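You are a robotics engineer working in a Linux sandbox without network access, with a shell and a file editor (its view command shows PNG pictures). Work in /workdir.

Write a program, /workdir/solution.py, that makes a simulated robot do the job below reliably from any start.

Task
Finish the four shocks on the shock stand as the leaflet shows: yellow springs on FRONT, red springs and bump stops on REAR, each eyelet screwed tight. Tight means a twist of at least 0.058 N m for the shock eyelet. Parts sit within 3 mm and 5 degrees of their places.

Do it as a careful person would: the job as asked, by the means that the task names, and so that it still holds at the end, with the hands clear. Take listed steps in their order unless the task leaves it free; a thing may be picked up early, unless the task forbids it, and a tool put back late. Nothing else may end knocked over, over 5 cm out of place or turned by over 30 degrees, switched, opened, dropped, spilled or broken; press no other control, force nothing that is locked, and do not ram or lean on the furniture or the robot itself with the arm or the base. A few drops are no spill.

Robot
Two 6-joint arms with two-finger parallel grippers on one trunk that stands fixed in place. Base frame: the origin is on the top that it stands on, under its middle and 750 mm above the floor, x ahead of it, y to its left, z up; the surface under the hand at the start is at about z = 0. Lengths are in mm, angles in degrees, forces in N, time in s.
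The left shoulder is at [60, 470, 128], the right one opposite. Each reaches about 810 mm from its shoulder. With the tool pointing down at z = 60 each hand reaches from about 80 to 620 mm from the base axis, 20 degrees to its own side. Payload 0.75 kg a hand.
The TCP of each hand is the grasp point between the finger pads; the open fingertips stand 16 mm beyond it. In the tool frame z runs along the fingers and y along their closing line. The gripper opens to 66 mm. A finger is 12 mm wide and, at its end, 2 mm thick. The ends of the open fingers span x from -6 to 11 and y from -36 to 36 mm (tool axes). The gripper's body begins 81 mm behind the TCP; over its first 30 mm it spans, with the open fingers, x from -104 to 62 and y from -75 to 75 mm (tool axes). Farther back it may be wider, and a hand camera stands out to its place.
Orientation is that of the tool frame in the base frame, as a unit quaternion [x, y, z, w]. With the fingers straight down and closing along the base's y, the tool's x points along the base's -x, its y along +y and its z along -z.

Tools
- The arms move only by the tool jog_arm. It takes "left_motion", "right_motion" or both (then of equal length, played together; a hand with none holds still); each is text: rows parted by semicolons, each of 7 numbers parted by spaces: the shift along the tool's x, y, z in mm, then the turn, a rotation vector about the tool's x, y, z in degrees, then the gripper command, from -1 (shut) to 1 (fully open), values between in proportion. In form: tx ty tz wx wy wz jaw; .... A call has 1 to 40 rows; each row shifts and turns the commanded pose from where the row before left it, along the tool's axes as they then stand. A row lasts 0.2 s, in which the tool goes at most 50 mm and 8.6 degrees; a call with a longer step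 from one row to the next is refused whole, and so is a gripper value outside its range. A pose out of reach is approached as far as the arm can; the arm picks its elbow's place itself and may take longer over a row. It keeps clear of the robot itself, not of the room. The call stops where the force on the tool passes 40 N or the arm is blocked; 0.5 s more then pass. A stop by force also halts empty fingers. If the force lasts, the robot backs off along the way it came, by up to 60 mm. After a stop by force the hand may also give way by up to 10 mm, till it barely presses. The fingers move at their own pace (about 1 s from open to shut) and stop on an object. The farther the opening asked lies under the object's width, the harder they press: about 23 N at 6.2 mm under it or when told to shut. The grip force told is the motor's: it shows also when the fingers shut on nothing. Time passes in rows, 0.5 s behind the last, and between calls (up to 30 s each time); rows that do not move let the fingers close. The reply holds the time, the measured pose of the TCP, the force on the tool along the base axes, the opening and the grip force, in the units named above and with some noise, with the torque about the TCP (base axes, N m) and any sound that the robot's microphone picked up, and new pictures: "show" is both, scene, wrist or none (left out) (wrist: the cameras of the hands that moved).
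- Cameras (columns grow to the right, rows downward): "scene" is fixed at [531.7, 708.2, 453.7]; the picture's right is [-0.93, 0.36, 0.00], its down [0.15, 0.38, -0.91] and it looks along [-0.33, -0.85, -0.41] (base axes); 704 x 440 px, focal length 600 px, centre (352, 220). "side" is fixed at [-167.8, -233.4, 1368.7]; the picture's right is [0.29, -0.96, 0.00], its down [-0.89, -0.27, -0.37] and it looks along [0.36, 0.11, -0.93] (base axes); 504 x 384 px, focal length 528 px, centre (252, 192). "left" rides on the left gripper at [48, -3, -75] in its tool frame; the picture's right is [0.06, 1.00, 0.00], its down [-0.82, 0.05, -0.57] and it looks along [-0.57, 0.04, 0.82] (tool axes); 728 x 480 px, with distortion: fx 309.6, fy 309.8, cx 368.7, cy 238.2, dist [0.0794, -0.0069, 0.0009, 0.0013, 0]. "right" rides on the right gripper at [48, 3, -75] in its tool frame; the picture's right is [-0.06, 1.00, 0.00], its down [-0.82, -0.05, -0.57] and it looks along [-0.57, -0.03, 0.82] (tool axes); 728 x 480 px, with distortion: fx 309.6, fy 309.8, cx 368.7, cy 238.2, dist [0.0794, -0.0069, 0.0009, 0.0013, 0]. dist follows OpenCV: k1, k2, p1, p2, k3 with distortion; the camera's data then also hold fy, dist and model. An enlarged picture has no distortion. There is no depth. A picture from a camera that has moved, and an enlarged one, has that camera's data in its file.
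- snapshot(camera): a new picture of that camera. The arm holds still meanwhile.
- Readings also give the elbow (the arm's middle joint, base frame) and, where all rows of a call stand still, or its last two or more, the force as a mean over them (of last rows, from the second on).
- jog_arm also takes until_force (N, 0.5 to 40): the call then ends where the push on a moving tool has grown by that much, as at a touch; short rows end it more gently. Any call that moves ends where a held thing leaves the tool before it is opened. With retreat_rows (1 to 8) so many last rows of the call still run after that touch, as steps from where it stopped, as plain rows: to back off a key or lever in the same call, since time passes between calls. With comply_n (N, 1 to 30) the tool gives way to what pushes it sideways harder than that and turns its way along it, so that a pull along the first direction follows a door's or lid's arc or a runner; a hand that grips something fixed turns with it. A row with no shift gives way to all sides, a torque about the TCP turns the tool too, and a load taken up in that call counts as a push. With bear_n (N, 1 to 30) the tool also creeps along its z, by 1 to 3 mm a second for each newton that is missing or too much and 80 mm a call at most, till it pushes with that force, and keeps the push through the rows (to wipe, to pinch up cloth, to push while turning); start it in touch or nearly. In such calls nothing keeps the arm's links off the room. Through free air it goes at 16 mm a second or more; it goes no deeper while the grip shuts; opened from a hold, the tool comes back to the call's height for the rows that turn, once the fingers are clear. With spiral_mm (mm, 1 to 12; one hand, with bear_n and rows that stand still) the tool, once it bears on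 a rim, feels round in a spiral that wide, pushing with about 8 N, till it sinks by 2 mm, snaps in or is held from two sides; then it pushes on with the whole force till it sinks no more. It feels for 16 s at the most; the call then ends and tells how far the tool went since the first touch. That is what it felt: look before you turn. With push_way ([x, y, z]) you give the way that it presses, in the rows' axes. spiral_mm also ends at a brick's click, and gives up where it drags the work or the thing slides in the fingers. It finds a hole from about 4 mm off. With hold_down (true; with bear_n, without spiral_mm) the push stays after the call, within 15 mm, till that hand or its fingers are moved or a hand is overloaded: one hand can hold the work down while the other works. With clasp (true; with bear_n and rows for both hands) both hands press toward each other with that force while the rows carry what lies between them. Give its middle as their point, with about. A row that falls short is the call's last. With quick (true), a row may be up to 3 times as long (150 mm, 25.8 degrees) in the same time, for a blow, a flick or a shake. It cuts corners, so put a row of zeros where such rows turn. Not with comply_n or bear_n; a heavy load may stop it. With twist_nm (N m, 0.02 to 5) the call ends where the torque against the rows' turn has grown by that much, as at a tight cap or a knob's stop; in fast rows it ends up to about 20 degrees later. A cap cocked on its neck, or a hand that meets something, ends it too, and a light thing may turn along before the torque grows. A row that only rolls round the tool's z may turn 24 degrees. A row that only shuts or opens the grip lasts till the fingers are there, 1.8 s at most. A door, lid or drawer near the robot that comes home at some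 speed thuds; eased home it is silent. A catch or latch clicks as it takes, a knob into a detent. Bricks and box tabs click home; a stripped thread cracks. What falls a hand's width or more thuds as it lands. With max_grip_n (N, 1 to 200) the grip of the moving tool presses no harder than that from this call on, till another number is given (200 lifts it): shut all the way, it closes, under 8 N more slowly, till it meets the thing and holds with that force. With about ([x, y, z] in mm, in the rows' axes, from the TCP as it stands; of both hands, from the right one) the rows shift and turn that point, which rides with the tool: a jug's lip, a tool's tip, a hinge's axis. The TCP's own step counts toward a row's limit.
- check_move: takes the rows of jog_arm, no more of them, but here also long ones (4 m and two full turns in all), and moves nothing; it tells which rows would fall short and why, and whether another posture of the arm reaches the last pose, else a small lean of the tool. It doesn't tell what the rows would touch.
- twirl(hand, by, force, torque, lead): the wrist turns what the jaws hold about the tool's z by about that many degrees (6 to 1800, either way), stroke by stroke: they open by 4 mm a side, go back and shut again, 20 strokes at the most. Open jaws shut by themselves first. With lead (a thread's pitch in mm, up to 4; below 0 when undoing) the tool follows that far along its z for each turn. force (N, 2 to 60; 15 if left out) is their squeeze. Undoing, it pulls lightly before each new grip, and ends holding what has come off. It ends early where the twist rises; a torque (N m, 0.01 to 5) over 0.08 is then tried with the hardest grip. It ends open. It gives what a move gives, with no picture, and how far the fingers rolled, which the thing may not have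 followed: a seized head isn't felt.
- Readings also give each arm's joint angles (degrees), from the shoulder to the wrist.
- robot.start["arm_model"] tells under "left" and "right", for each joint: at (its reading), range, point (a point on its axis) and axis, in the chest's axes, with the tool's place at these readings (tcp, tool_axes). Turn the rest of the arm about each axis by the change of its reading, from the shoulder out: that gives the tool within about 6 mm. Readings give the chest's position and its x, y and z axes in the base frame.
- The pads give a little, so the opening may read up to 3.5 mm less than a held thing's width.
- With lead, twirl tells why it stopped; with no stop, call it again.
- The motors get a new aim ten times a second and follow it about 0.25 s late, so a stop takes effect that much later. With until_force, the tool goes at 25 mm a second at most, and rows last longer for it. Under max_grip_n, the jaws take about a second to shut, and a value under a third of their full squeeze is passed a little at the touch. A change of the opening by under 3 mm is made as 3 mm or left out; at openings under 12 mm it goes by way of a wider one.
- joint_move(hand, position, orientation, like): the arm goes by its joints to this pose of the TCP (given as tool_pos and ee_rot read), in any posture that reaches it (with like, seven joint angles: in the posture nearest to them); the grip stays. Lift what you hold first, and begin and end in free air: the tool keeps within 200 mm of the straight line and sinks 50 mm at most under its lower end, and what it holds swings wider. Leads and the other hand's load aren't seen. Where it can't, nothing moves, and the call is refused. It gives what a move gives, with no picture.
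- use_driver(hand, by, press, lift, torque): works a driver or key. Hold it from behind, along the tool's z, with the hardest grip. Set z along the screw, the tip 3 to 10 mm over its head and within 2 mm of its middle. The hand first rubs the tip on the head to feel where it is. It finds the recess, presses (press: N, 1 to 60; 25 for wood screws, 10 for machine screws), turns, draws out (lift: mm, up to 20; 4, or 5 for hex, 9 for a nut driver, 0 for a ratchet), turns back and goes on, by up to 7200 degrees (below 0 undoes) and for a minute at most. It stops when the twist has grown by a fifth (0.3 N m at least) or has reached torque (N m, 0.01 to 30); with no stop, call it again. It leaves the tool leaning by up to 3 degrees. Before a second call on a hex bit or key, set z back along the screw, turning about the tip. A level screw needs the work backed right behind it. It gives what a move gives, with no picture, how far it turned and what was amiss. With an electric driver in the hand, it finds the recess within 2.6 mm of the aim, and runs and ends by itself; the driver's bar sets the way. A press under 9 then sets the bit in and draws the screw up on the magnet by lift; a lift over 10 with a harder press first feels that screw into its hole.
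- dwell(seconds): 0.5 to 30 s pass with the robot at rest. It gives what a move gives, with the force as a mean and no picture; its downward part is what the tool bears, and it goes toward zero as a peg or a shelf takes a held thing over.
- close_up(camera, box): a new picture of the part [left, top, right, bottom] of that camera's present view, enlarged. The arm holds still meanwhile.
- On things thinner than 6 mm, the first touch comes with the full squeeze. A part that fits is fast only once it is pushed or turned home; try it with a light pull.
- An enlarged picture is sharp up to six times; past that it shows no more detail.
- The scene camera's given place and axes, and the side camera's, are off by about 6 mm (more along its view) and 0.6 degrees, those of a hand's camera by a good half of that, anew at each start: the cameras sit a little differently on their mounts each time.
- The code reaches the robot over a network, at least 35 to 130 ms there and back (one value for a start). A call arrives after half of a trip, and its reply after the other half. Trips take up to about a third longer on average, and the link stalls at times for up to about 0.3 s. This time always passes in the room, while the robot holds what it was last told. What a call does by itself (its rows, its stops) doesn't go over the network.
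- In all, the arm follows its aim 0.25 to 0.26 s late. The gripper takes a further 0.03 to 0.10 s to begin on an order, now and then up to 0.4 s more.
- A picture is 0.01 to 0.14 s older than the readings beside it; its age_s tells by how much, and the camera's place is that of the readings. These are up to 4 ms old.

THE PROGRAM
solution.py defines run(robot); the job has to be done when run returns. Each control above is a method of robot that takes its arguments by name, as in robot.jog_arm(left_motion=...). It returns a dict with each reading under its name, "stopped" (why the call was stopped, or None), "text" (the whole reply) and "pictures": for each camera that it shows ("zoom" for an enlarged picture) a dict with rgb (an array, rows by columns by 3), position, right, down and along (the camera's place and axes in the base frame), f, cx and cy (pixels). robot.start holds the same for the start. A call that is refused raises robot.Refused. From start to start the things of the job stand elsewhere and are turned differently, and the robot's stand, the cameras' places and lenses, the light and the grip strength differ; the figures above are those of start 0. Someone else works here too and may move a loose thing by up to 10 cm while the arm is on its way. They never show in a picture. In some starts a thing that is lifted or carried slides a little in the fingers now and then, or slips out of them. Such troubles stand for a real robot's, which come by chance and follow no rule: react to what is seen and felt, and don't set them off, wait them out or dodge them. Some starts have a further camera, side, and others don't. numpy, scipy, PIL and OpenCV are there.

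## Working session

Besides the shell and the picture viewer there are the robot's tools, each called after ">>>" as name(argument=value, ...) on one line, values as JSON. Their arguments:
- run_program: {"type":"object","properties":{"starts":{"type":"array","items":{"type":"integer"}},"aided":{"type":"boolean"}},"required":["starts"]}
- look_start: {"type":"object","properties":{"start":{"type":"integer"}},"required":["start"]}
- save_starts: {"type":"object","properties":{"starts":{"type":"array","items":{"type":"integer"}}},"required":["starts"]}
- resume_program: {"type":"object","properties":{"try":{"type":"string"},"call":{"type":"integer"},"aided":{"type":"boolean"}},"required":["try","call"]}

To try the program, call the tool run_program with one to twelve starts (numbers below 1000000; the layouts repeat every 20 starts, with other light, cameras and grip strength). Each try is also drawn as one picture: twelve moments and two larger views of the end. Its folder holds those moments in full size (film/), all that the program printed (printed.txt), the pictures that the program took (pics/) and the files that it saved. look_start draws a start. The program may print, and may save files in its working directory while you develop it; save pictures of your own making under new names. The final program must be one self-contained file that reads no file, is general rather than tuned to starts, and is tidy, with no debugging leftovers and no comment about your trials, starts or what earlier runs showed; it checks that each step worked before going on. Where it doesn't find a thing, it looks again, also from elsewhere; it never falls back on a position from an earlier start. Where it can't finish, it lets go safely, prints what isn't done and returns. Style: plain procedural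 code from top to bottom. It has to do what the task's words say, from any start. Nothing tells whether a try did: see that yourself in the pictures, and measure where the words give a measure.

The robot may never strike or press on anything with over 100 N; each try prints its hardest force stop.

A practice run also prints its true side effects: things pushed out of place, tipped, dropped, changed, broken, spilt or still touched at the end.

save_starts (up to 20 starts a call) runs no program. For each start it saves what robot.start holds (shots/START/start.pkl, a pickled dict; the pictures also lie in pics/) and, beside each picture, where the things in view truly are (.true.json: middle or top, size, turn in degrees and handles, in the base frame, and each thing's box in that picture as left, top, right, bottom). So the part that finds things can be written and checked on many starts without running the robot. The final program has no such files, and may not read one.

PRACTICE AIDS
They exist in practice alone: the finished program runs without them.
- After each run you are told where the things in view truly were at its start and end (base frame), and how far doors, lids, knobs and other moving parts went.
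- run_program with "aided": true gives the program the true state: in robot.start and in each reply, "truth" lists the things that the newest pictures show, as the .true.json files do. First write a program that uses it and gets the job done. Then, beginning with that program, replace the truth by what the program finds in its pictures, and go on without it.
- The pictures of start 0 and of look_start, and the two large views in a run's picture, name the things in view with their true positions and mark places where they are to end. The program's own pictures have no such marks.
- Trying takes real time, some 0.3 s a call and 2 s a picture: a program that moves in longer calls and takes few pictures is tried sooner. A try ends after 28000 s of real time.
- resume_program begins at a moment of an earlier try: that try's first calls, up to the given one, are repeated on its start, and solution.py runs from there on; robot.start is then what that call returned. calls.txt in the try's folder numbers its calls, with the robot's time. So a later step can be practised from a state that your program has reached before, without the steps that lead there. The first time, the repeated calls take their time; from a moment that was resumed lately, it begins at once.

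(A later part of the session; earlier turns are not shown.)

```bash
cd /workdir && cat src/p4_shapes.py src/p5_survey.py
```

```text
# ---------------------------------------------------------------- the shapes of the parts

def turned(profile):
    """A solid of revolution from its outline (radius, height), which runs upward on the outside.

    Its curves are rows of point, tangent, thickness and length: the rims, and the axes of its cylinders.
    """
    profile, curves = np.array(profile, float), []
    for (radius, low), (next_radius, high) in zip(profile, np.roll(profile, -1, 0)):
        count = int(3.2 * radius) + 8
        for angle in np.arange(count) * 2 * np.pi / count if radius else ():
            outward = np.array([np.cos(angle), np.sin(angle), 0])
            curves.append([*(outward * radius + Z * low), *np.cross(Z, outward), 0, 2 * np.pi * radius / count])
        if radius == next_radius and high > low + 1:
            count = int((high - low) / 2) + 1
            curves += [[0, 0, low + (i + 0.5) * (high - low) / count, *Z, side * radius, (high - low) / count]
                       for i in range(count) for side in (-1, 1)]
    corner = np.array([-1, profile[:, 1].min() - 0.5])
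    outline = np.round((np.where(profile == 0, [-1, 0], profile) - corner) * 20).astype(np.int32)
    section = cv2.fillPoly(np.zeros(outline.max(0)[::-1] + 10, np.uint8), [outline], 1)
    return {"curves": np.array(curves), "solids": [(np.eye(4), cv2.erode(section, np.ones((5, 5))), corner)]}


def coil(height, turns, radius=11.0, wire=0.74, closed=1.0):
    """A coil spring with closed ends."""
    along = np.linspace(0, turns, int(turns * 18))
    ends = np.array([wire, wire + 2 * wire * closed])
    heights = np.interp(along, [0, closed, turns - closed, turns], np.r_[ends, height - ends[::-1]]) - height / 2
    points = np.c_[radius * np.cos(2 * np.pi * along), radius * np.sin(2 * np.pi * along), heights]
    sides = wire * (-1) ** np.arange(len(along))
    return {"curves": np.c_[points, unit(np.gradient(points, axis=0)), sides, np.full(len(along), 2.0)], "solids": []}


def placed(shape, frame):
    curves = shape["curves"]
    return {"curves": np.c_[apply(frame, curves[:, :3]), curves[:, 3:6] @ frame[:3, :3].T, curves[:, 6:]],
            "solids": [(local @ inverse(frame), section, corner) for local, section, corner in shape["solids"]]}


def joined(*pieces):
    return {"curves": np.vstack([piece["curves"] for piece in pieces]),
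            "solids": [solid for piece in pieces for solid in piece["solids"]]}


def shock_shape(body, tip):
    """A bare shock whose body and shaft reach so high above the stand."""
    return turned([(0, 0), (12, 0), (12, 10.9), (9.45, 11.9), (9.45, body - 1.8), (7.8, body), (6.5, body),
                   (6.5, body + 4.8), (5.5, body + 6), (2, body + 6), (2, tip - 0.9), (1.1, tip), (0, tip)])


SHAPES = {
    "collar": dict(turned([(10.35, -4.5), (13.2, -4.5), (13.5, -4.2), (13.5, 4.2), (13.2, 4.5), (10.35, 4.5),
                           (9.8, 3.85), (9.8, -3.85)]), radius=13.5, height=9.0),
    "bump stop": dict(turned([(3.15, -6), (5.7, -6), (6.5, -5.2), (6.5, 5.2), (5.7, 6), (3.15, 6), (2.25, 5.1),
                              (2.25, -5.1)]), radius=6.5, height=12.0),
    "short spring": dict(coil(62, 9), radius=12.0, height=62.0),
    "long spring": dict(coil(76, 11), radius=12.0, height=76.0),
    "cup": dict(turned([(3.5, -6.1), (8.9, -6.1), (9.9, -5.2), (9.9, -2.6), (13, -2.6), (13, 6.1), (2.25, 6.1),
                        (2.25, -4.95)]), radius=13.0, height=12.2),
    "eyelet": dict(joined(turned([(3.1, -14.2), (5.5, -14.2), (5.5, -0.75), (3, 2.5), (0, 2.5), (0, -12)]),
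                          placed(turned([(1.5, -3.5), (4.35, -3.5), (7.5, -3.5), (7.5, 3.5), (4.35, 3.5), (1.5, 3.5)]),
                                 pose(rot(X * np.pi / 2), Z * 6.7))), radius=7.5, height=28.4),
    "FRONT": dict(shock_shape(52, 99.3), body=52.0, tip=99.3, spring="short spring"),
    "REAR": dict(shock_shape(62, 113.3), body=62.0, tip=113.3, spring="long spring")}


def seat_level(kind, shock):
    """The height of a part's underside when it is in its place on a shock."""
    shape = SHAPES[shock["kind"]]
    spring_top = 21 + SHAPES[shape["spring"]]["height"]
    return STAND_Z + {"collar": 12, "bump stop": shape["body"] + 6, shape["spring"]: 21, "cup": spring_top - 3.5,
                      "eyelet": spring_top + 8.7}[kind]


def tip_level(shock):
    return STAND_Z + SHAPES[shock["kind"]]["tip"]


def entry_level(kind, shock):
    """The height of a part's underside where its close fit on the shock begins."""
    return STAND_Z + SHAPES[shock["kind"]]["body"] if kind == "collar" or "spring" in kind else tip_level(shock)


def shock_outline(shock):
    """Radius and top of cylinders that enclose a shock as it now is."""
    return [(12.0, STAND_Z + 12), (9.5, STAND_Z + SHAPES[shock["kind"]]["body"] + 6), (5.0, tip_level(shock))] + [
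        (SHAPES[kind]["radius"], level + SHAPES[kind]["height"]) for kind, level in shock["parts"].items()]


def stand_shape():
    """The four shocks with the plain round parts that they carry, in the stand's frame."""
    pieces = []
    for shock in WORLD["shocks"]:
        pieces.append(placed(SHAPES[shock["kind"]], shift(Y * shock["along"])))
        pieces += [placed(SHAPES[kind], shift([0, shock["along"], level + SHAPES[kind]["height"] / 2 - STAND_Z]))
                   for kind, level in shock["parts"].items() if kind in ("collar", "bump stop", "cup")]
    return joined(*pieces)


# ---------------------------------------------------------------- fitting a shape to the edges in pictures

def edge_field(view):
    """Thin ridges along the picture's edges, as vectors of twice their direction and a length of up to one."""
    if "edges" not in view:
        image = cv2.GaussianBlur(np.log(view["rgb"].astype(np.float32) + 20), (0, 0), 1.0)
        across, down = (cv2.Sobel(image, -1, *order, scale=0.125) for order in ((1, 0), (0, 1)))
        field = np.dstack([(across ** 2 - down ** 2).mean(2), 2 * (across * down).mean(2)])
        strength = np.linalg.norm(field, axis=2) + 1e-9
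        ridges = cv2.morphologyEx(np.sqrt(strength), cv2.MORPH_TOPHAT, np.ones((7, 7))) ** 2
        floor = 0.005 ** 2 + 12 * cv2.blur(np.minimum(ridges, 4 * np.median(ridges)), (25, 25))
        view["edges"] = field * (ridges / strength / (cv2.dilate(ridges, np.ones((3, 3))) + floor))[..., None]
    return view["edges"]


def visible_edges(shape, frame, view, screens=()):
    """Points on a shape's edges that a view shows, the directions across them, and the lengths they stand for."""
    curves, eye = shape["curves"], view["camera"][:3, 3]
    points, tangents, thickness = apply(frame, curves[:, :3]), curves[:, 3:6] @ frame[:3, :3].T, curves[:, 6:7]
    across = np.cross(tangents, eye - points)
    lean = np.clip(thickness / (np.linalg.norm(across, axis=1, keepdims=True) + 1e-6), -1, 1)
    points = points + thickness * (np.sqrt(1 - lean ** 2) * unit(across) + lean * np.cross(unit(across), tangents))
    toward = unit(eye - points)
    across = np.cross(tangents, toward)
    seen = in_picture(view, project(view, points), 4) & ~behind_fingers(view, points) & (np.abs(lean[:, 0]) < 1)
    for other, place in [(shape, frame), *screens]:
        for local, section, corner in other["solids"]:
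            local = local @ inverse(place)
            start, way = apply(local, points[seen]), toward[seen] @ local[:3, :3].T
            steps = np.r_[0.4, 0.8, 1.4, np.arange(2.2, 12, 1.2), np.arange(12, 90, 3)]
            x, y, z = (start[:, i:i + 1] + way[:, i:i + 1] * steps for i in range(3))
            columns = np.clip((np.hypot(x, y) - corner[0]) * 20, 0, section.shape[1] - 1).astype(int)
            rows = np.clip((z - corner[1]) * 20, 0, len(section) - 1).astype(int)
            seen[seen] = ~section[rows, columns].any(1)
    return points[seen], unit(across[seen]), (curves[:, 7] * np.linalg.norm(across, axis=1))[seen]


def edge_match(view, field, points, across, moves):
    """How well the field agrees with each edge point for each move, given as multiples of some directions."""
    amounts, directions = moves
    pixels = project(view, points)
    normals = unit(project(view, points + across) - pixels)
    slopes = np.stack([project(view, points + direction) - pixels for direction in directions], 1)
    values = sample(field, pixels[:, None].astype(np.float32) + amounts.astype(np.float32) @ slopes.astype(np.float32))
    return (values[..., 0] * (normals[:, :1] ** 2 - normals[:, 1:] ** 2)
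            + values[..., 1] * 2 * normals[:, :1] * normals[:, 1:])


def fit_shape(shape, frame, views, spread, axes=np.eye(3), screens=()):
    """Draws a pose onto the edges near it. spread is how far it may be off along and about the axes (mm, degrees).

    Returns the pose, the length of edge that it explains less that which is missing, and the share that is there.
    """
    start, own = frame, np.kron(np.eye(2), frame[:3, :3].T @ axes)
    prior = own * (np.repeat([1, DEG], 3) * spread) ** -2 @ own.T
    for width in np.geomspace(1.2, 0.16, 12):
        normal, pull, found, total = prior.copy(), np.zeros(6), 0.0, 1e-6
        offsets = np.linspace(-2.5, 2.5, 2 * int(width * 20) + 11) * width
        for view in views:
            points, across, lengths = visible_edges(shape, frame, view, screens)
            if len(points) == 0:
                continue
            match = edge_match(view, edge_field(view), points, across, (offsets[:, None], [across]))
            match = np.maximum(match, 0) ** 2 * np.exp(-0.5 * (offsets / width) ** 2)
            weight = lengths * match.max(1)
            miss = match @ offsets / (match.sum(1) + 1e-6)
            slope = np.c_[across @ frame[:3, :3], np.cross(points - frame[:3, 3], across) @ frame[:3, :3]]
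            normal += slope.T * weight @ slope / (2 * width + 0.7) ** 2
            pull += slope.T * weight @ miss / (2 * width + 0.7) ** 2
            found, total = found + weight.sum(), total + lengths.sum()
        drift = inverse(start) @ frame
        change = np.linalg.solve(normal, 1.4 * pull - prior @ np.r_[drift[:3, 3], rotvec(drift[:3, :3])])
        frame = frame @ pose(rot(change[3:]), change[:3])
    return frame, found - 0.2 * total, found / total


def search(shape, frames, views, spans, spread, axes=np.eye(3), screens=()):
    """Tries poses at all shifts up to plus and minus the spans, and fits those that match the edges best."""
    counts = [int(np.linalg.norm(span) / 1.2) for span in spans]
    moves = 1.2 * np.stack(np.meshgrid(*[np.arange(-count, count + 1) for count in counts]), -1).reshape(-1, len(spans))
    directions, guesses = unit(np.array(spans)), []
    fields = [cv2.GaussianBlur(edge_field(view), (0, 0),
                               0.7 * view["f"] / np.linalg.norm(view["camera"][:3, 3] - frames[0][:3, 3]))
              for view in views]
    for frame in frames:
        scores = np.zeros(len(moves))
        for view, field in zip(views, fields):
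            points, across, lengths = visible_edges(shape, frame, view, screens)
            if len(points):
                scores += lengths @ edge_match(view, field, points, across, (moves, directions)) / lengths.sum() ** 0.6
        guesses.append((scores.max(), shift(moves[scores.argmax()] @ directions) @ frame))
    guesses.sort(key=lambda guess: -guess[0])
    return max((fit_shape(shape, frame, views, spread, axes, screens) for _, frame in guesses[:6]),
               key=lambda fit: fit[1])


def attitudes(kind):
    """The ways in which a part may stand, lean or lie."""
    def tipped(tilts, count, spins):
        return [rot(Z * turn) @ rot(X * tilt * DEG) @ rot(Z * spin * DEG) for tilt in tilts for spin in spins
                for turn in np.linspace(0, 2 * np.pi, int(count * np.sin(tilt * DEG)) + 1, endpoint=False)]
    if kind == "eyelet":
        return tipped([0], 1, range(0, 180, 15)) + tipped([97], 24, [0]) + tipped([80], 24, [90])
    if "spring" in kind:
        return tipped([0], 1, range(0, 360, 30)) + tipped([90], 40, range(0, 360, 120))
    return tipped(range(0, 181 if kind == "cup" else 91, 15), 24, [0])


def lowest_point(shape, rotation):
    return ((shape["curves"][:, :3] @ rotation[2]) - np.abs(shape["curves"][:, 6]) * (not shape["solids"])).min()


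def find_pose(kind, views, place, levels, reach):
    """The best fit of a part that rests on one of the levels near a place."""
    shape = SHAPES[kind]
    frames = [pose(rotation, [*place[:2], level - lowest_point(shape, rotation)])
              for rotation in attitudes(kind) for level in levels]
    return search(shape, frames, views, [X * reach, Y * reach], [5, 5, 5, 30, 30, 30])
# ---------------------------------------------------------------- finding things

# Where each camera looks to get an overview: x, y to the hand's own side, yaw and pitch in degrees, distance.
OVERVIEW = ((280, 40, 0, 15, 290), (400, 40, -180, 30, 290), (400, 160, -180, 30, 290), (280, 280, -90, 0, 340),
            (440, 280, -90, 30, 290), (480, 280, 60, 30, 340), (360, 280, 120, 30, 290), (320, 320, 30, 30, 290),
            (280, 240, 0, 0, 340))
SHOCK_PLACES = (-84.0, -28.0, 28.0, 84.0)
PEG_TOP = MAT_Z + 28
CELL = 1.5
CELLS = np.stack(np.meshgrid(np.arange(90, 660, CELL), np.arange(-570, 570, CELL), indexing="ij"), -1)


def mosaic(views, heights):
    """The table from above at the given heights, as the logarithm of its colour over that of the mat."""
    points = np.dstack([CELLS, np.broadcast_to(heights, CELLS.shape[:2])]).astype(np.float32)
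    mat, layers = np.vstack([view["mat"][::5] for view in views]), []
    for view in views:
        image = np.log(view["rgb"].astype(np.float32) + 12)
        pixels, way = project(view, points), view["camera"][:3, 3] - points
        seen = in_picture(view, pixels) & (unit(way)[..., 2] > 0.55)
        seen[seen] = ~behind_fingers(view, points[seen])
        reference = project(view, mat)[in_picture(view, project(view, mat)) & ~behind_fingers(view, mat)]
        if len(reference):
            layers.append(np.where(seen[..., None], sample(image - np.median(sample(image, reference), 0), pixels), np.nan))
    layers = np.sort(layers, 0)
    count = np.isfinite(layers[..., :1]).sum(0, keepdims=True)
    middle = np.take_along_axis(layers, (count - 1) // 2, 0) + np.take_along_axis(layers, count // 2, 0)
    return np.nan_to_num(middle[0] / 2, nan=-1.0).astype(np.float32)


def smooth(image, width):
    return cv2.GaussianBlur(image.astype(np.float32), (0, 0), width / CELL)


def largest_blob(mask, least_size):
    labels = cv2.connectedComponents(cv2.morphologyEx(np.uint8(mask), cv2.MORPH_OPEN, np.ones(least_size)))[1]
    return labels == 1 + np.bincount(labels.ravel(), minlength=2)[1:].argmax()


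def find_board(views):
    """The corners of the board, a little outside its light blue mat."""
    image = mosaic(views, MAT_Z)
    blue = (np.abs(image[..., 0] - image[..., 2]) < 0.14) & (image.mean(2) > -0.5)
    mat = largest_blob(blue, (5, 5))
    if mat.sum() * CELL ** 2 < 5e4:
        raise Trouble("the board is not to be seen")
    rows, columns = (np.nonzero(counts > 0.4 * counts.max())[0] for counts in (mat.sum(1), mat.sum(0)))
    return CELLS[rows[0], columns[0]] - 3.5, CELLS[rows[-1], columns[-1]] + 3.5


def oddity(image):
    """How a mosaic differs from its surroundings, taken along the nearest edge of the board."""
    usual = [np.median([np.roll(image, cells, axis) for cells in range(-32, 33, 4)], 0) for axis in (0, 1)]
    outside = np.maximum(WORLD["board"][0] - CELLS, CELLS - WORLD["board"][1])
    return image - np.where(outside[..., :1] < outside[..., 1:], *usual)


def likeness(low, high):
    """For each kind of part, a map of how much the mosaics at two heights look like it."""
    def near(values, middle, width):
        return np.exp(-0.5 * ((values - middle) / width) ** 2)

    def tint(image):
        return image[..., 0] - image[..., 1], image[..., 1] - image[..., 2]

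    def warm(image, odd, hue, width, floor):
        red, yellow = tint(smooth(image, 1.5))
        strength = np.clip(np.minimum(red + yellow - floor, 2 * sum(tint(odd))), 0, 0.6)
        return strength * near(np.arctan2(yellow, red), hue * DEG, width * DEG)

    def white(image, odd):
        red, yellow = tint(smooth(image, 1.5))
        colour = near(red, 0.11, 0.06) * near(yellow, 0.05, 0.06) * (image.mean(2) > -0.1)
        return np.clip(odd.mean(2), 0, 0.3) * colour * np.where(off_board < 20, 1, 0.3)

    def without_lines(values):
        steps = [np.round(20 * np.array([np.cos(turn), np.sin(turn)])).astype(int) for turn in np.arange(24) * np.pi / 24]
        lines = [np.minimum(np.roll(values, step, (0, 1)), np.roll(values, -step, (0, 1))) for step in steps]
        return np.maximum(values - 1.3 * np.max(lines, 0), 0)

    odd_low, odd_high, off_board = oddity(low), oddity(high), beyond_box(CELLS, WORLD["board"])
    red, yellow = tint(smooth(low, 1.5))
    dark = np.clip(np.abs(odd_low).max(2) * 1.5, 0, 0.5) * near(red, 0.08, 0.06) * near(yellow, 0.02, 0.08)
    return {"bump stop": smooth(np.clip(-red, 0, 0.4), 4) * 3,
            "long spring": smooth(warm(low, odd_low, 10, 14, 0.3) + warm(high, odd_high, 10, 14, 0.2), 6) * 2,
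            "short spring": smooth(warm(low, odd_low, 70, 6, 0.3) + warm(high, odd_high, 70, 6, 0.2), 6) * 2,
            "collar": without_lines(smooth(warm(low, odd_low, 52, 12, np.where(off_board < -5, 0.1, 0.45)), 9) * 5),
            "eyelet": without_lines(smooth(np.maximum(white(low, odd_low), white(high, odd_high)), 4) * 6),
            "cup": without_lines(smooth(dark * np.clip(-4 * low.mean(2) - 0.8, 0, 1), 7) * 3)}


def distance_map(place):
    return np.linalg.norm(CELLS - place[:2], axis=2)


def strongest_spot(values, size):
    """The height and the middle of the strongest spot of a map, which is then wiped off it."""
    top = np.unravel_index(values.argmax(), values.shape)
    strength, distance = values[top], distance_map(CELLS[top])
    weight = np.maximum(values - 0.6 * strength, 0) * (distance < size) + 1e-12
    values[distance < size + 4] = 0
    return strength, np.tensordot(weight, CELLS) / weight.sum()


def place_stand(frame):
    corners = apply(frame, [[x, y, 0] for x in (-36, 36) for y in (-120, 120)])[:, :2]
    WORLD.update({"stand frame": frame, "stand": (corners.min(0), corners.max(0))})
    for shock in WORLD["shocks"]:
        shock["foot"] = apply(frame, Y * shock["along"])


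def fit_stand(views, reach, screens=()):
    """Corrects the stand's pose by the edges of its shocks. Returns whether they were there."""
    frames = [WORLD["stand frame"] @ pose(rot(Z * turn), [0, 0, 0])
              for turn in np.linspace(-1, 1, 2 * int(reach / 6) + 3)[1:-1] * reach / 3 * DEG]
    frame, score, share = search(stand_shape(), frames, views, [X * reach, Y * reach], [3, 3, 0.1, 0.1, 0.1, 0.7],
                                 screens=screens)
    note("stand", frame[:3, 3] - WORLD["stand frame"][:3, 3], rotvec(frame[:3, :3]) / DEG, score, share)  #D
    if share > 0.16:
        place_stand(pose(rot(Z * heading(frame)), [*frame[:2, 3], STAND_Z]))
    return share > 0.16


def find_stand(views):
    """Finds the row of blue caps, takes the end with the red label for REAR, and looks closely at both ends."""
    image = mosaic(views, STAND_Z + 8)
    blue = smooth(np.clip(image[..., 2] - image[..., 0] - 0.1, 0, 0.4), 8) * (beyond_box(CELLS, WORLD["board"]) < 0)
    best = (-1.0, None)
    for turn in np.arange(-90, 90, 1.5) * DEG:
        steps = np.round(np.outer(SHOCK_PLACES, rot(Z * turn)[:2, 1]) / CELL).astype(int)
        row = sum(np.sqrt(np.abs(np.roll(blue, step, (0, 1)))) for step in steps)
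        if row.max() > best[0]:
            best = (row.max(), pose(rot(Z * turn), [*CELLS.reshape(-1, 2)[row.argmax()], STAND_Z]))
    local = (CELLS - best[1][:2, 3]) @ best[1][:2, :2]
    redness = (image[..., 0] - 2 * image[..., 1] + image[..., 2]) * (np.abs(local) < [32, 110]).all(2)
    WORLD["shocks"] = WORLD["shocks"] or [{"kind": "REAR" if along < 0 else "FRONT", "along": along, "parts": {}}
                                          for along in SHOCK_PLACES]
    place_stand(best[1] @ pose(rot(Z * np.pi * (np.sum(redness * local[..., 1]) > 0)), [0, 0, 0]))
    hand, close = WORLD["working"], []
    for shock in WORLD["shocks"][1:3]:
        close.append(look_at(hand, shock["foot"] + Z * 50, 190, 35 * DEG, close, WORLD["shocks"]))
    if not fit_stand(close, 15):
        raise Trouble("the shock stand is not to be seen")
    WORLD["stand found"] = True


def find_leaflet(image):
    """Where the white foot of the leaflet begins behind the board, and its right and left ends."""
    white = (image[..., 0] - image[..., 2] < 0.3) & (image.mean(2) > -0.2) & (CELLS[..., 0] > WORLD["board"][1][0] + 8)
    places = CELLS[largest_blob(white, (3, 30))]
    if len(places) > 300:
        foot = np.percentile(places[:, 0], 1)
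        WORLD["leaflet"] = (foot, *np.percentile(places[places[:, 0] < foot + 60, 1], [0.5, 99.5]))


def ground_level(places):
    return np.where(beyond_box(places, WORLD["stand"]) < -6, STAND_Z,
                    np.where(beyond_box(places, WORLD["board"]) < 0, MAT_Z, 0))


def guess_part(kind):
    """Adds the likeliest place left on the maps to the list of loose parts."""
    shape = SHAPES[kind]
    strength, place = strongest_spot(WORLD["maps"][kind], shape["radius"] + shape["height"] / 4 + 7)
    for values in WORLD["maps"].values():
        values[distance_map(place) < shape["radius"] + 14] *= 0.3
    WORLD["parts"].append({"kind": kind, "pose": shift([*place, ground_level(place) + shape["height"] / 2]),
                           "strength": strength, "seen": False, "failed grips": []})


def missing(kind):
    return [shock for shock in WORLD["shocks"] if kind in PARTS_OF[shock["kind"]] and kind not in shock["parts"]]


def take_overview():
    """Pictures of the whole board from both hands, from somewhat other places each time."""
    views, turn = [], (0, 18, -18)[WORLD["surveys"] % 3]
    WORLD["surveys"] += 1
    for hand in HANDS[::-1] if WORLD["working"] == "right" else HANDS:
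        for x, y, yaw, pitch, distance in OVERVIEW:
            tool = leaned(hand, sight_pose(hand, np.array([x + turn, y * SIDE[hand], MAT_Z]),
                                           (yaw + turn) * SIDE[hand] * DEG, pitch * DEG, distance))
            if turn == 0 or reach_margin(hand, tool) > 0:
                travel(hand, tool, rest=3)
                views.append(look(hand))
    return [view if len(view["mat"]) else locate(view) for view in views]


def survey():
    """Finds the board and the stand, the likely places of the loose parts, and what else stands on the mat."""
    views = take_overview()
    dump("views%d.pkl" % WORLD["surveys"], (state(), views))  #D
    if not WORLD["stand found"]:
        WORLD["board"] = find_board(views)
        find_stand(views)
    low, high = (mosaic(views, ground_level(CELLS) + height) for height in (6, 24))
    find_leaflet(low)
    off_board, off_stand = beyond_box(CELLS, WORLD["board"]), beyond_box(CELLS, WORLD["stand"])
    WORLD.update(parts=[], lumps=[], maps=likeness(low, high))
    for kind, values in WORLD["maps"].items():
        astray = np.min([off_board - 45] + [distance_map(place) - 120 for lost, place in WORLD["lost"] if lost == kind], 0)
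        values *= (1 + (np.maximum(astray, 0) / 25) ** 2) ** -0.7 * np.where(off_stand > 6, 1, 0.15)
        for place in [shock["foot"] for shock in WORLD["shocks"]] + [at for sought, at in WORLD["searched"] if sought == kind]:
            values[distance_map(place) < 18] *= 0.3
    for kind in WORLD["maps"]:
        for _ in missing(kind):
            guess_part(kind)
    if WORLD["pegs"] is None:
        WORLD["pegs"] = [part["pose"][:2, 3] for part in WORLD["parts"] if part["kind"] not in ("collar", "cup")]
    beige = np.clip(low[..., 0] - low[..., 2], 0, 0.2) * (low.mean(2) > -0.25)
    beige = smooth(cv2.erode(beige, np.ones((5, 5))), 3) * (off_board < -12) * (off_stand > 15)
    for part in WORLD["parts"]:
        beige[distance_map(part["pose"][:3, 3]) < SHAPES[part["kind"]]["radius"] + 4] = 0
    while beige.max() > 0.085:
        WORLD["lumps"].append([*strongest_spot(beige, 12)[1], 10.0, PEG_TOP])


def examine(part):
    """Looks closely at a part from two sides and fits its pose. Returns whether it is there."""
    kind, place, views = part["kind"], part["pose"][:3, 3], []
    hand = WORLD["working"] if WORLD["working"] and abs(place[1]) < 60 else "left" if place[1] > 0 else "right"
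    for slant in (12 * DEG, 35 * DEG):
        views.append(look_at(hand, place, 70 + 0.7 * SHAPES[kind]["height"], slant, views, [part]))
    levels = np.unique(ground_level(place[:2] + [[0, 0], [20, 0], [-20, 0], [0, 20], [0, -20]]))
    for reach in (8, 20):
        frame, score, share = find_pose(kind, views, place, levels, reach)
        if share > 0.33:
            break
    note("examine", kind, place, frame[:3, 3], tilt_of(frame) / DEG, score, share)  #D
    keep("examine", dict(part), views, frame)  #D
    if share < 0.2 or score < 12:
        return False
    if kind not in ("cup", "eyelet") and frame[2, 2] < 0:
        frame = frame @ HALF_TURN
    if abs(frame[2, 2]) > np.cos(4 * DEG):
        frame[:3, :3] = align(frame[:3, 2], Z * np.sign(frame[2, 2])) @ frame[:3, :3]
    part.update(pose=frame, seen=True)
    room = SHAPES[kind]["radius"] + 5
    WORLD["lumps"] = [lump for lump in WORLD["lumps"] if np.linalg.norm(lump[:2] - frame[:2, 3]) > room]
    return True


def forget(part):
    WORLD["parts"] = [other for other in WORLD["parts"] if other is not part]


def find_part(kind):
    """The next loose part of a kind, freshly examined. Where it is not there, looks elsewhere and again."""
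    guesses_left = 0
    for misses in range(24):
        parts = [part for part in WORLD["parts"] if part["kind"] == kind]
        if parts:
            part = min(parts, key=lambda part: part["pose"][1, 3] - 1000 * (part["strength"] == np.inf))
            if part.pop("stuck on", None) or examine(part):
                return part
            forget(part)
            WORLD["lost" if part["seen"] else "searched"].append((kind, part["pose"][:3, 3]))
            guesses_left += misses < 3 and part["strength"] < 0.6 and not part["seen"]
        if guesses_left:
            guesses_left -= 1
            guess_part(kind)
        else:
            survey()
            guesses_left = 5
    raise Trouble("a %s is not to be found" % kind)
```

```bash
cd /workdir && cat src/p6_plans.py src/p7_work.py
```

```text
# ---------------------------------------------------------------- choosing grips and places

YAWS = np.arange(24) * 15 * DEG
LOWEST_PITCH, HIGHEST_PITCH = -57 * DEG, 43 * DEG
PLAY = 12.0
DETOUR = 3.0
RING_LEAD = 0.0 * DEG


def stands(part):
    return tilt_of(part["pose"]) < (20 if part["kind"] == "eyelet" else 8) * DEG


def hold_on(part):
    """The width at which a part is taken, and the stretch of its axis that the pads are to cover."""
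    kind, shape = part["kind"], SHAPES[part["kind"]]
    if kind == "eyelet":
        return (7.0, 4.5, 14.0) if stands(part) else (11.0, -13.0, -4.0)
    if "spring" in kind:
        return 2 * shape["radius"], shape["height"] / 2 - 22, shape["height"] / 2
    return 2 * shape["radius"], -2.0 if kind == "cup" else 0.5 - shape["height"] / 2, shape["height"] / 2 - 0.5


def pitch_of(tool):
    return np.arctan2(tool[2, 0], -tool[2, 2])


def effort(hand, tool, rise, points, cylinders):
    """How awkward it is to come down to a pose from a height above it. Infinite where it cannot be done."""
    angles = np.array([angles_for(hand, tool), angles_for(hand, leaned(hand, lifted(tool, rise)))])
    margin = min(np.min(angles - LOWEST_ANGLES), np.min(HIGHEST_ANGLES - angles))
    if margin < 0:
        return np.inf
    cloud = apply(tool, points)
    rooms = np.array([clearance(cloud, cylinders).min(), headroom(cloud[points[:, 2] < -14]).min(), 30.0])
    if cloud[:, 2].min() < MAT_Z - 1.5:
        rooms[2] = 2 * apart(beyond_box(cloud, WORLD["board"]), cloud[:, 2] - MAT_Z).min()
    if rooms.min() < 2.5:
        return np.inf
    return np.sum([5, 3, 3] / rooms) + 8 / (margin / DEG + 4) + outreach(cloud) / 12 + 0.1 * abs(angles[0, 5])


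def grip_pose(part, yaw, pitch):
    """The pose in which the pads cover the most of a part and stay off the ground, and the share that they cover."""
    width, low, high = hold_on(part)
    line = apply(part["pose"], np.outer(np.linspace(low, high, 12), Z))
    rotation, best = downward(yaw, pitch), (-1.0, None)
    tips = np.array([PAD + [x * (5.3 + 0.26 * back), y * (width + PLAY) / 2, -back]
                     for back in (0, 3, 6, 9, 12, 16) for x in (-1, 1) for y in (-1, 1)]) @ rotation.T
    depth = np.ptp(line @ rotation[:, 2]) / 2 + (0 if stands(part) and abs(pitch) < 0.1 else 1.5)
    for aside in (0, -2, 2, -4, 4):
        place = line.mean(0) - rotation @ (PAD + [aside, 0, -depth])
        while headroom(tips + place).min() < 1.6:
            place = place + 0.5 * Z
        local = (line - place) @ rotation - PAD
        inside = np.minimum(-local[:, 2], 4.5 - 0.2 * local[:, 2] - np.abs(local[:, 0]))
        cover = np.clip(inside + 0.5, 0, 2).mean() / 2 - 0.015 * abs(aside)
        if cover > best[0]:
            best = cover, pose(rotation, place)
    return best


def grips(hand, part):
    """For each angle between fingers and part, the best way to take it: effort and pose of the tool."""
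    frame = part["pose"]
    if part["kind"] == "eyelet" and stands(part):
        yaws, pitches = heading(frame) + np.array([0, np.pi]), (0, -10, -20)
    elif stands(part):
        yaws, pitches = YAWS, (0, -10, -20, -30)
    else:
        yaws = YAWS if frame[2, 2] < -0.99 else np.arctan2(frame[1, 2], frame[0, 2]) + np.array([0, np.pi])
        pitches = (-56, -52, -44, -36, -27, -18, -9, 0, 9, 18, 27, 34, 38, 42)
    points, cylinders, best = hand_points(hold_on(part)[0] + PLAY), obstacles([part]), {}
    for pitch in np.array(pitches) * DEG:
        for yaw in yaws:
            cover, tool = grip_pose(part, yaw, pitch)
            if cover < 0.15:
                continue
            cost = effort(hand, tool, 35, points, cylinders) + 0.25 / cover + 0.5 * abs(pitch)
            cost += sum(2.0 for failed in part["failed grips"] if np.abs(failed - tool)[:3, :3].max() < 0.3)
            slant = round(np.arctan2(*(frame[:3, 2] @ tool[:3, :3])[[0, 2]]) / (4 * DEG))
            if cost < best.get(slant, (np.inf,))[0]:
                best[slant] = cost, tool
    return list(best.values())


def as_held(part, tool):
    """The part in the tool's frame, once the fingers have closed on it."""
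    frame = inverse(tool) @ part["pose"]
    if part["kind"] in ("collar", "bump stop") and frame[2, 2] > 0:
        frame = frame @ HALF_TURN
    rotation = align(frame[:3, 2], unit(frame[:3, 2] * [1, 0, 1])) @ frame[:3, :3]
    return {"kind": part["kind"], "pose": pose(rotation, frame[:3, 3] * [1, 0, 1]), "width": hold_on(part)[0]}


def underside(held):
    return apply(held["pose"], -Z * SHAPES[held["kind"]]["height"] / 2)


def placing(held, yaw, tilt, place):
    """The pose of the tool that tips the held part so far about the closing line and rests it on a place."""
    level = downward(yaw)
    rotation = align(level @ held["pose"][:3, 2], rot(level[:, 1] * tilt) @ Z) @ level
    height = -lowest_point(SHAPES[held["kind"]], rotation @ held["pose"][:3, :3])
    return pose(rotation, place + Z * height - rotation @ held["pose"][:3, 3])


def on_shock(hand, held, shock, yaw, level):
    """The pose of the tool that has the held part on a shock's axis with its underside at a level."""
    place = np.r_[shock["foot"][:2], level]
    return leaned(hand, placing(held, yaw, 0.0, place), place)


def plan_mounting(hand, held, shock):
    """The effort of putting the held part on a shock, the yaw for it, and the level at which to let go."""
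    kind, best = held["kind"], (np.inf, None, None)
    yaws, seat = YAWS, seat_level(kind, shock)
    if kind == "eyelet":
        ring = heading(placing(held, 0.0, 0.0, np.zeros(3)) @ held["pose"])
        yaws, seat = heading(WORLD["stand frame"]) - ring + RING_LEAD + np.array([-0.5, 0.5]) * np.pi, seat + 3
    excess = max(abs(pitch_of(placing(held, 0.0, 0.0, np.zeros(3))) / DEG + 10) - 24, 0)
    if excess > 8:
        return best
    points, cylinders = hand_points(held["width"] + 5), obstacles()
    for yaw in yaws:
        lean = tilt_of(on_shock(hand, held, shock, yaw, tip_level(shock) + 8) @ held["pose"])
        if lean > (5.5 if kind == "eyelet" else 1) * DEG:
            continue
        for level in np.arange(seat, max(seat, min(seat + 26, entry_level(kind, shock) - 14)) + 0.1, 2):
            cost = effort(hand, on_shock(hand, held, shock, yaw, level), tip_level(shock) + 20 - level, points, cylinders)
            total = cost + (level - seat) / 30 + 0.2 * lean / DEG + 0.5 * excess
            best = min(best, (total, yaw, level), key=lambda plan: plan[0])
            if cost < 1.4:
                break
    return best


def free_spots(hands):
    """A few places on the mat with room round them, where these hands work well."""
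    places = CELLS[::10, ::10].reshape(-1, 2)
    places = places[beyond_box(places, WORLD["board"]) < -30]
    cylinders = np.vstack([obstacles(), [[*place, 25, 0] for place in WORLD["pegs"]]])
    room = np.minimum((np.linalg.norm(places[:, None] - cylinders[:, :2], axis=2) - cylinders[:, 2]).min(1),
                      beyond_box(places, WORLD["stand"]))
    reach = np.max([np.abs(np.linalg.norm(places - ARM[hand]["shoulder"][:2], axis=1) - 380) for hand in hands], 0)
    costs, spots = 60 / np.clip(room, 1, 90) + (reach / 130) ** 2 + 100 * (room < 28), []
    while len(spots) < 5 and costs.min() < 100:
        spots.append((costs.min() / 2, np.r_[places[costs.argmin()], MAT_Z]))
        costs[np.linalg.norm(places - spots[-1][1][:2], axis=1) < 40] = np.inf
    return spots


def resting(held, yaw, tilt, spot):
    """The pose of the tool for letting go of a part on the mat, and how far the part then still has to fall."""
    tool = placing(held, yaw, tilt, spot)
    fall = max(MAT_Z + 0.8 - apply(tool, hand_points(held["width"]))[:, 2].min(), 0)
    return lifted(tool, fall), fall


def plan_setting_down(hand, held, spots):
    """The effort of putting the held part on the mat so that it is better to take, with place, yaw and tilt.

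    It is stood upright if the hand can be pitched that far, and else laid on its side.
    """
    best, lying = (np.inf, None, None, None), (97 if held["kind"] == "eyelet" else 90) * DEG
    points, cylinders = hand_points(held["width"] + PLAY), obstacles()
    for tilts in (np.array([0, 4, -4, 8, -8]) * DEG, np.array([1, -1, 0.95, -0.95]) * lying):
        pitches = [pitch_of(placing(held, 0.0, tilt, np.zeros(3))) for tilt in tilts]
        tilts = [tilt for tilt, pitch in zip(tilts, pitches) if LOWEST_PITCH < pitch < HIGHEST_PITCH]
        for tilt in tilts[:3]:
            for spot_cost, spot in spots:
                for yaw in YAWS[::2]:
                    tool, fall = resting(held, yaw, tilt, spot)
                    cost = effort(hand, tool, 35, points, cylinders) + spot_cost + min(6 * abs(tilt), DETOUR) + fall / 3
                    if abs(tilt) > 1 and cost < best[0]:
                        part = {"kind": held["kind"], "pose": tool @ held["pose"]}
                        cost += min(effort(hand, grip_pose(part, yaw + turn, pitch * DEG)[1], 35, points, cylinders)
                                    for turn, pitch in ((np.pi * (tilt < 0), 40), (np.pi * (tilt > 0), -52)))
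                    best = min(best, (cost, spot, yaw, tilt), key=lambda plan: plan[0])
        if best[0] < np.inf:
            break
    return best


def hand_beside(shock):
    return "left" if shock["foot"][1] > 0 else "right"


def choose_grip(part, shock):
    """The hand and the pose of its tool that bring a part to a shock, or nearer to it, with the least effort."""
    choices = [(cost + 0.2 * (hand != WORLD["working"]), hand, tool) for hand in HANDS for cost, tool in grips(hand, part)]
    choices.sort(key=lambda choice: choice[0])
    best, spots = (np.inf, None, None), {hand: free_spots((hand, hand_beside(shock))) for hand in HANDS}
    for cost, hand, tool in choices:
        if cost < best[0]:
            best = min(best, (cost + plan_mounting(hand, as_held(part, tool), shock)[0], hand, tool), key=lambda plan: plan[0])
    for cost, hand, tool in choices:
        if cost + DETOUR + 0.5 < best[0]:
            cost += DETOUR + plan_setting_down(hand, as_held(part, tool), spots[hand])[0]
            best = min(best, (cost, hand, tool), key=lambda plan: plan[0])
    if best[1] is None:
        raise Trouble("no hand can take the %s where it lies" % part["kind"])
    note("grip", best[1], best[0], heading(best[2]) / DEG, pitch_of(best[2]) / DEG)  #D
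    return best[1:]
# ---------------------------------------------------------------- handling the parts

TWISTS = np.array([8, 16, 8, 0, -8, -16, -8, 0]) * DEG


def holds_something(hand):
    return ARM[hand]["opening"] == 0 and ARM[hand]["gap"] > 2.5


def let_go(hand):
    """Opens the fingers a little and draws them straight up off the part."""
    arm = ARM[hand]
    set_opening(hand, min(arm["held"]["width"] + PLAY, FULL_GAP))
    arm["held"] = None
    slide(hand, lifted(true_tool(hand), 15), PAD, False)


def add_loose_part(kind, frame):
    WORLD["parts"].append({"kind": kind, "pose": frame, "strength": np.inf, "seen": True, "failed grips": []})
    return WORLD["parts"][-1]


def pick(hand, part, grip):
    """Takes a last look at a part, grips it, and lifts it off its peg or whatever it rests on."""
    arm, shape, centre = ARM[hand], SHAPES[part["kind"]], part["pose"][:3, 3]
    width = hold_on(part)[0]
    rise = part_points(part)[:, 2].max() + 4 - apply(grip, hand_points(width))[:, 2].min()
    arm["opening"] = width + PLAY
    travel(hand, lifted(grip, rise + 12), rest=3)
    view = enlarge(look(hand), centre, 45 + 0.7 * shape["height"])
    frame, score, share = fit_shape(shape, part["pose"], [view], [0.7, 0.7, 0.3, 1, 1, 2],
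                                    screens=[(stand_shape(), WORLD["stand frame"])])
    note("last look", frame[:3, 3] - centre, score, share)  #D
    keep("last", dict(part), [view], frame)  #D
    if share < 0.15:
        raise Trouble("the %s is no longer where it was" % part["kind"])
    grip = shift((frame[:3, 3] - centre) * [1, 1, 0]) @ grip
    part["pose"] = shift((frame[:3, 3] - centre) * [1, 1, 0]) @ part["pose"]
    hover(hand, lifted(grip, rise), PAD, 1.2, 3)
    free = arm["force"][2]
    offset = slide(hand, grip, PAD, False)
    for _ in range(2):
        if abs(offset[2]) > 1.3 and arm["force"][2] < free + 10:
            offset = nudge(hand, grip, PAD, False)
    part["failed grips"].append(grip)
    if offset[2] > 3:
        raise Trouble("the fingers did not get down round the %s" % part["kind"])
    set_opening(hand, 0.0, max_grip_n=200)
    note("shut", offset_from(hand, grip, PAD), arm["gap"])  #D
    if not holds_something(hand):
        raise Trouble("the fingers closed without the %s" % part["kind"])
    arm["held"] = as_held(part, true_tool(hand))
    forget(part)
    if stands(part) and part["kind"] not in ("collar", "cup") and part["strength"] < np.inf:
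        WORLD["lumps"].append([*centre[:2], 0.85 * shape["radius"], min(PEG_TOP, MAT_Z + 0.8 * shape["height"])])
    tops = [tip_level(shock) for shock in WORLD["shocks"] if np.linalg.norm(shock["foot"][:2] - centre[:2]) < 10]
    height = max([30 if "spring" in part["kind"] else 14] + [top + 8 + shape["height"] / 2 - centre[2] for top in tops])
    slide(hand, lifted(grip, height), PAD, False)


def check_held(hand, view):
    """Measures how the part really sits between the fingers. Returns by how much it had turned, or None if unseen."""
    if not holds_something(hand):
        raise Trouble("the %s has slipped out of the fingers" % ARM[hand]["held"]["kind"])
    held, tool = ARM[hand]["held"], tool_in(view)
    shape, expected, axes = SHAPES[held["kind"]], tool @ held["pose"], tool[:3, :3]
    near = fit_shape(shape, expected, [view], [0.8, 0.8, 0.8, 1, 2.5, 3], axes)
    frames = [tool @ turn_about(PAD - 5 * Z, Y * turn * DEG) @ held["pose"] for turn in range(-48, 49, 6)]
    far = search(shape, frames, [view], [axes[:, 0] * 8, axes[:, 2] * 12], [3, 0.8, 3, 1.5, 10, 10], axes)
    frame, score, share = far if far[1] > near[1] + 0.15 * abs(near[1]) + 3 else near
    note("held", (inverse(tool) @ frame)[:3, 3] - held["pose"][:3, 3], rotvec(axes.T @ frame[:3, :3] @ expected[:3, :3].T @ axes) / DEG, near[1:], far[1:])  #D
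    keep("held", dict(held), [view], frame)  #D
    if share < 0.13:
        return None
    held["pose"] = inverse(tool) @ frame
    return np.arccos(min(frame[:3, 2] @ expected[:3, 2], 1))


def set_down(hand, shock):
    """Puts the held part on the mat, to be taken anew."""
    held = ARM[hand]["held"]
    for _ in range(3):
        cost, spot, yaw, tilt = plan_setting_down(hand, held, free_spots((hand, hand_beside(shock))))
        if spot is None:
            raise Trouble("there is no place to put the %s down" % held["kind"])
        note("set down", spot, yaw / DEG, tilt / DEG, pitch_of(placing(held, yaw, tilt, spot)) / DEG, cost)  #D
        travel(hand, placing(held, yaw, tilt, spot + Z * 25), rest=3)
        view = look(hand)
        size = 45 + SHAPES[held["kind"]]["height"]
        if (check_held(hand, enlarge(view, apply(tool_in(view), held["pose"][:3, 3]), size)) or 0) < 3 * DEG:
            break
    goal, tip = resting(held, yaw, tilt, spot)[0], underside(held)
    hover(hand, lifted(goal, 9), tip, 3.0, 2)
    height = sink(hand, goal, tip)[2]
    for _ in range(3):
        if height > 0.7:
            height = sink(hand, lifted(goal, -1), tip)[2] - 1
    add_loose_part(held["kind"], true_tool(hand) @ held["pose"])
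    let_go(hand)


def thread(hand, shock, yaw, release):
    """Takes the held part down a shock to a level. Returns False, with the part lifted off again, if it jams."""
    def at(level):
        return on_shock(hand, held, shock, yaw, level)

    held = ARM[hand]["held"]
    kind, tip, entry, above = held["kind"], underside(held), entry_level(held["kind"], shock), tip_level(shock) + 4
    on_body = entry < tip_level(shock)
    hover(hand, at(above), tip, 1.5 if on_body else 0.8)
    for attempt in range(4 * on_body):
        if attempt:
            slide(hand, at(entry + 18), tip, False)
        if np.hypot(*slide(hand, at(entry + 4), tip)[:2]) < 1.2:
            break
    depth, wanted = 0.0, min(entry - release, 9)
    for swing in (1, 1, 1, 1, 1) if kind == "collar" else (0, 0, 1, 1) if on_body else (0, 0, 0.4):
        aim = min(max(depth, 0) + 7, wanted + 3)
        depth = aim - sink(hand, at(entry - aim), tip, swing * TWISTS if swing else np.zeros(4))[2]
        if depth > wanted - 2:
            if release < entry - depth - 2:
                slide(hand, at(release), tip, False)
            return True
    note("blocked")  #D
    slide(hand, at(above + 6), tip, False)
    return False


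def mount(hand, shock):
    """Puts the held part on a shock. Returns False, still holding it, if that cannot be done with this grip."""
    held = ARM[hand]["held"]
    kind, above = held["kind"], tip_level(shock) + 4
    for _ in range(5):
        cost, yaw, release = plan_mounting(hand, held, shock)
        if yaw is None:
            return False
        note("mount", kind, shock["along"], yaw / DEG, release - seat_level(kind, shock), cost)  #D
        travel(hand, on_shock(hand, held, shock, yaw, above + 12), rest=3)
        view = enlarge(look(hand), np.r_[shock["foot"][:2], above + SHAPES[kind]["height"] / 2 - 12], 110)
        turned_by = check_held(hand, view)
        if turned_by is None:
            return False
        if not fit_stand([view], 5, [(SHAPES[kind], tool_in(view) @ held["pose"])]):
            find_stand(take_overview())
        elif turned_by < 4 * DEG and thread(hand, shock, yaw, release):
            let_go(hand)
            return True
    return False


def pose_on_shock(kind, shock, views, levels, tilts):
    """The best fit of a part that is on a shock with its underside near one of some levels."""
    shape = SHAPES[kind]
    spins = range(0, 180, 15) if kind == "eyelet" else range(0, 360, 45) if "spring" in kind else [0]
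    frames = [pose(rot(tilt) @ rot(Z * spin * DEG), [*shock["foot"][:2], level + shape["height"] / 2])
              for level in levels for tilt in tilts for spin in spins]
    spread = [0.4, 0.4, 3, 2, 2, 20] if len(tilts) == 1 else [1.5, 1.5, 3, 8, 8, 20]
    frame, score, share = search(shape, frames, views, [Z * 6], spread, screens=[(stand_shape(), WORLD["stand frame"])])
    note("on shock", kind, frame[:3, 3] - [*shock["foot"][:2], seat_level(kind, shock) + shape["height"] / 2], rotvec(frame[:3, :3]) / DEG, score, share)  #D
    keep("seat", {"kind": kind}, views, frame)  #D
    return frame, score, share


def is_seated(kind, shock, frame):
    height = frame[2, 3] - SHAPES[kind]["height"] / 2 - seat_level(kind, shock)
    return tilt_of(frame) < 6 * DEG and height < (5.5 if kind == "eyelet" or "spring" in kind else 1.8)


def inspect(hand, kind, shock):
    """The pose of the part just put on a shock, or None. Looks from more sides unless it is plainly in its place."""
    views, seat, entry = [], seat_level(kind, shock), entry_level(kind, shock)
    middle = np.r_[shock["foot"][:2], (seat + entry + SHAPES[kind]["height"]) / 2]
    for _ in range(2):
        views.append(look_at(hand, middle, 120, 42 * DEG, views, [shock]))
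        frame, score, share = pose_on_shock(kind, shock, views, [seat + 2], [np.zeros(3)])
        if share > 0.26 and is_seated(kind, shock, frame):
            return frame
    tilts = [np.zeros(3)] + [rot(Z * turn * DEG)[0] * 13 * DEG for turn in range(0, 360, 60) if "spring" not in kind]
    cocked = pose_on_shock(kind, shock, views, np.arange(entry - 3, seat - 3, -11), tilts)
    frame, score, share = max((frame, score, share), cocked, key=lambda fit: fit[1])
    return frame if share > 0.19 else None


def bring_part(kind, shock):
    """One round of taking a part and bringing it onto a shock, or onto the mat on its way there."""
    part = find_part(kind)
    hand, grip = choose_grip(part, shock)
    pick(hand, part, grip)
    if not mount(hand, shock):
        set_down(hand, shock)
        return
    frame = inspect(hand, kind, shock)
    if frame is None:
        WORLD["lost"].append((kind, shock["foot"]))
        raise Trouble("the %s has not stayed on the shock" % kind)
    if not is_seated(kind, shock, frame):
        add_loose_part(kind, frame)["stuck on"] = shock
        raise Trouble("the %s has got stuck on its way down" % kind)
    shock["parts"][kind] = frame[2, 3] - SHAPES[kind]["height"] / 2
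    shock.update(ring=heading(frame), turned=0.0)


def recover(shock):
    """After a mishap, puts down what is still held, and opens fingers that have lost their part."""
    for hand in HANDS:
        arm = ARM[hand]
        if arm["held"] is not None and holds_something(hand):
            set_down(hand, shock)
        elif arm["opening"] == 0:
            if arm["held"] is not None:
                WORLD["lost"].append((arm["held"]["kind"], true_tool(hand)[:3, 3]))
            arm["held"] = None
            set_opening(hand, 30.0)
```

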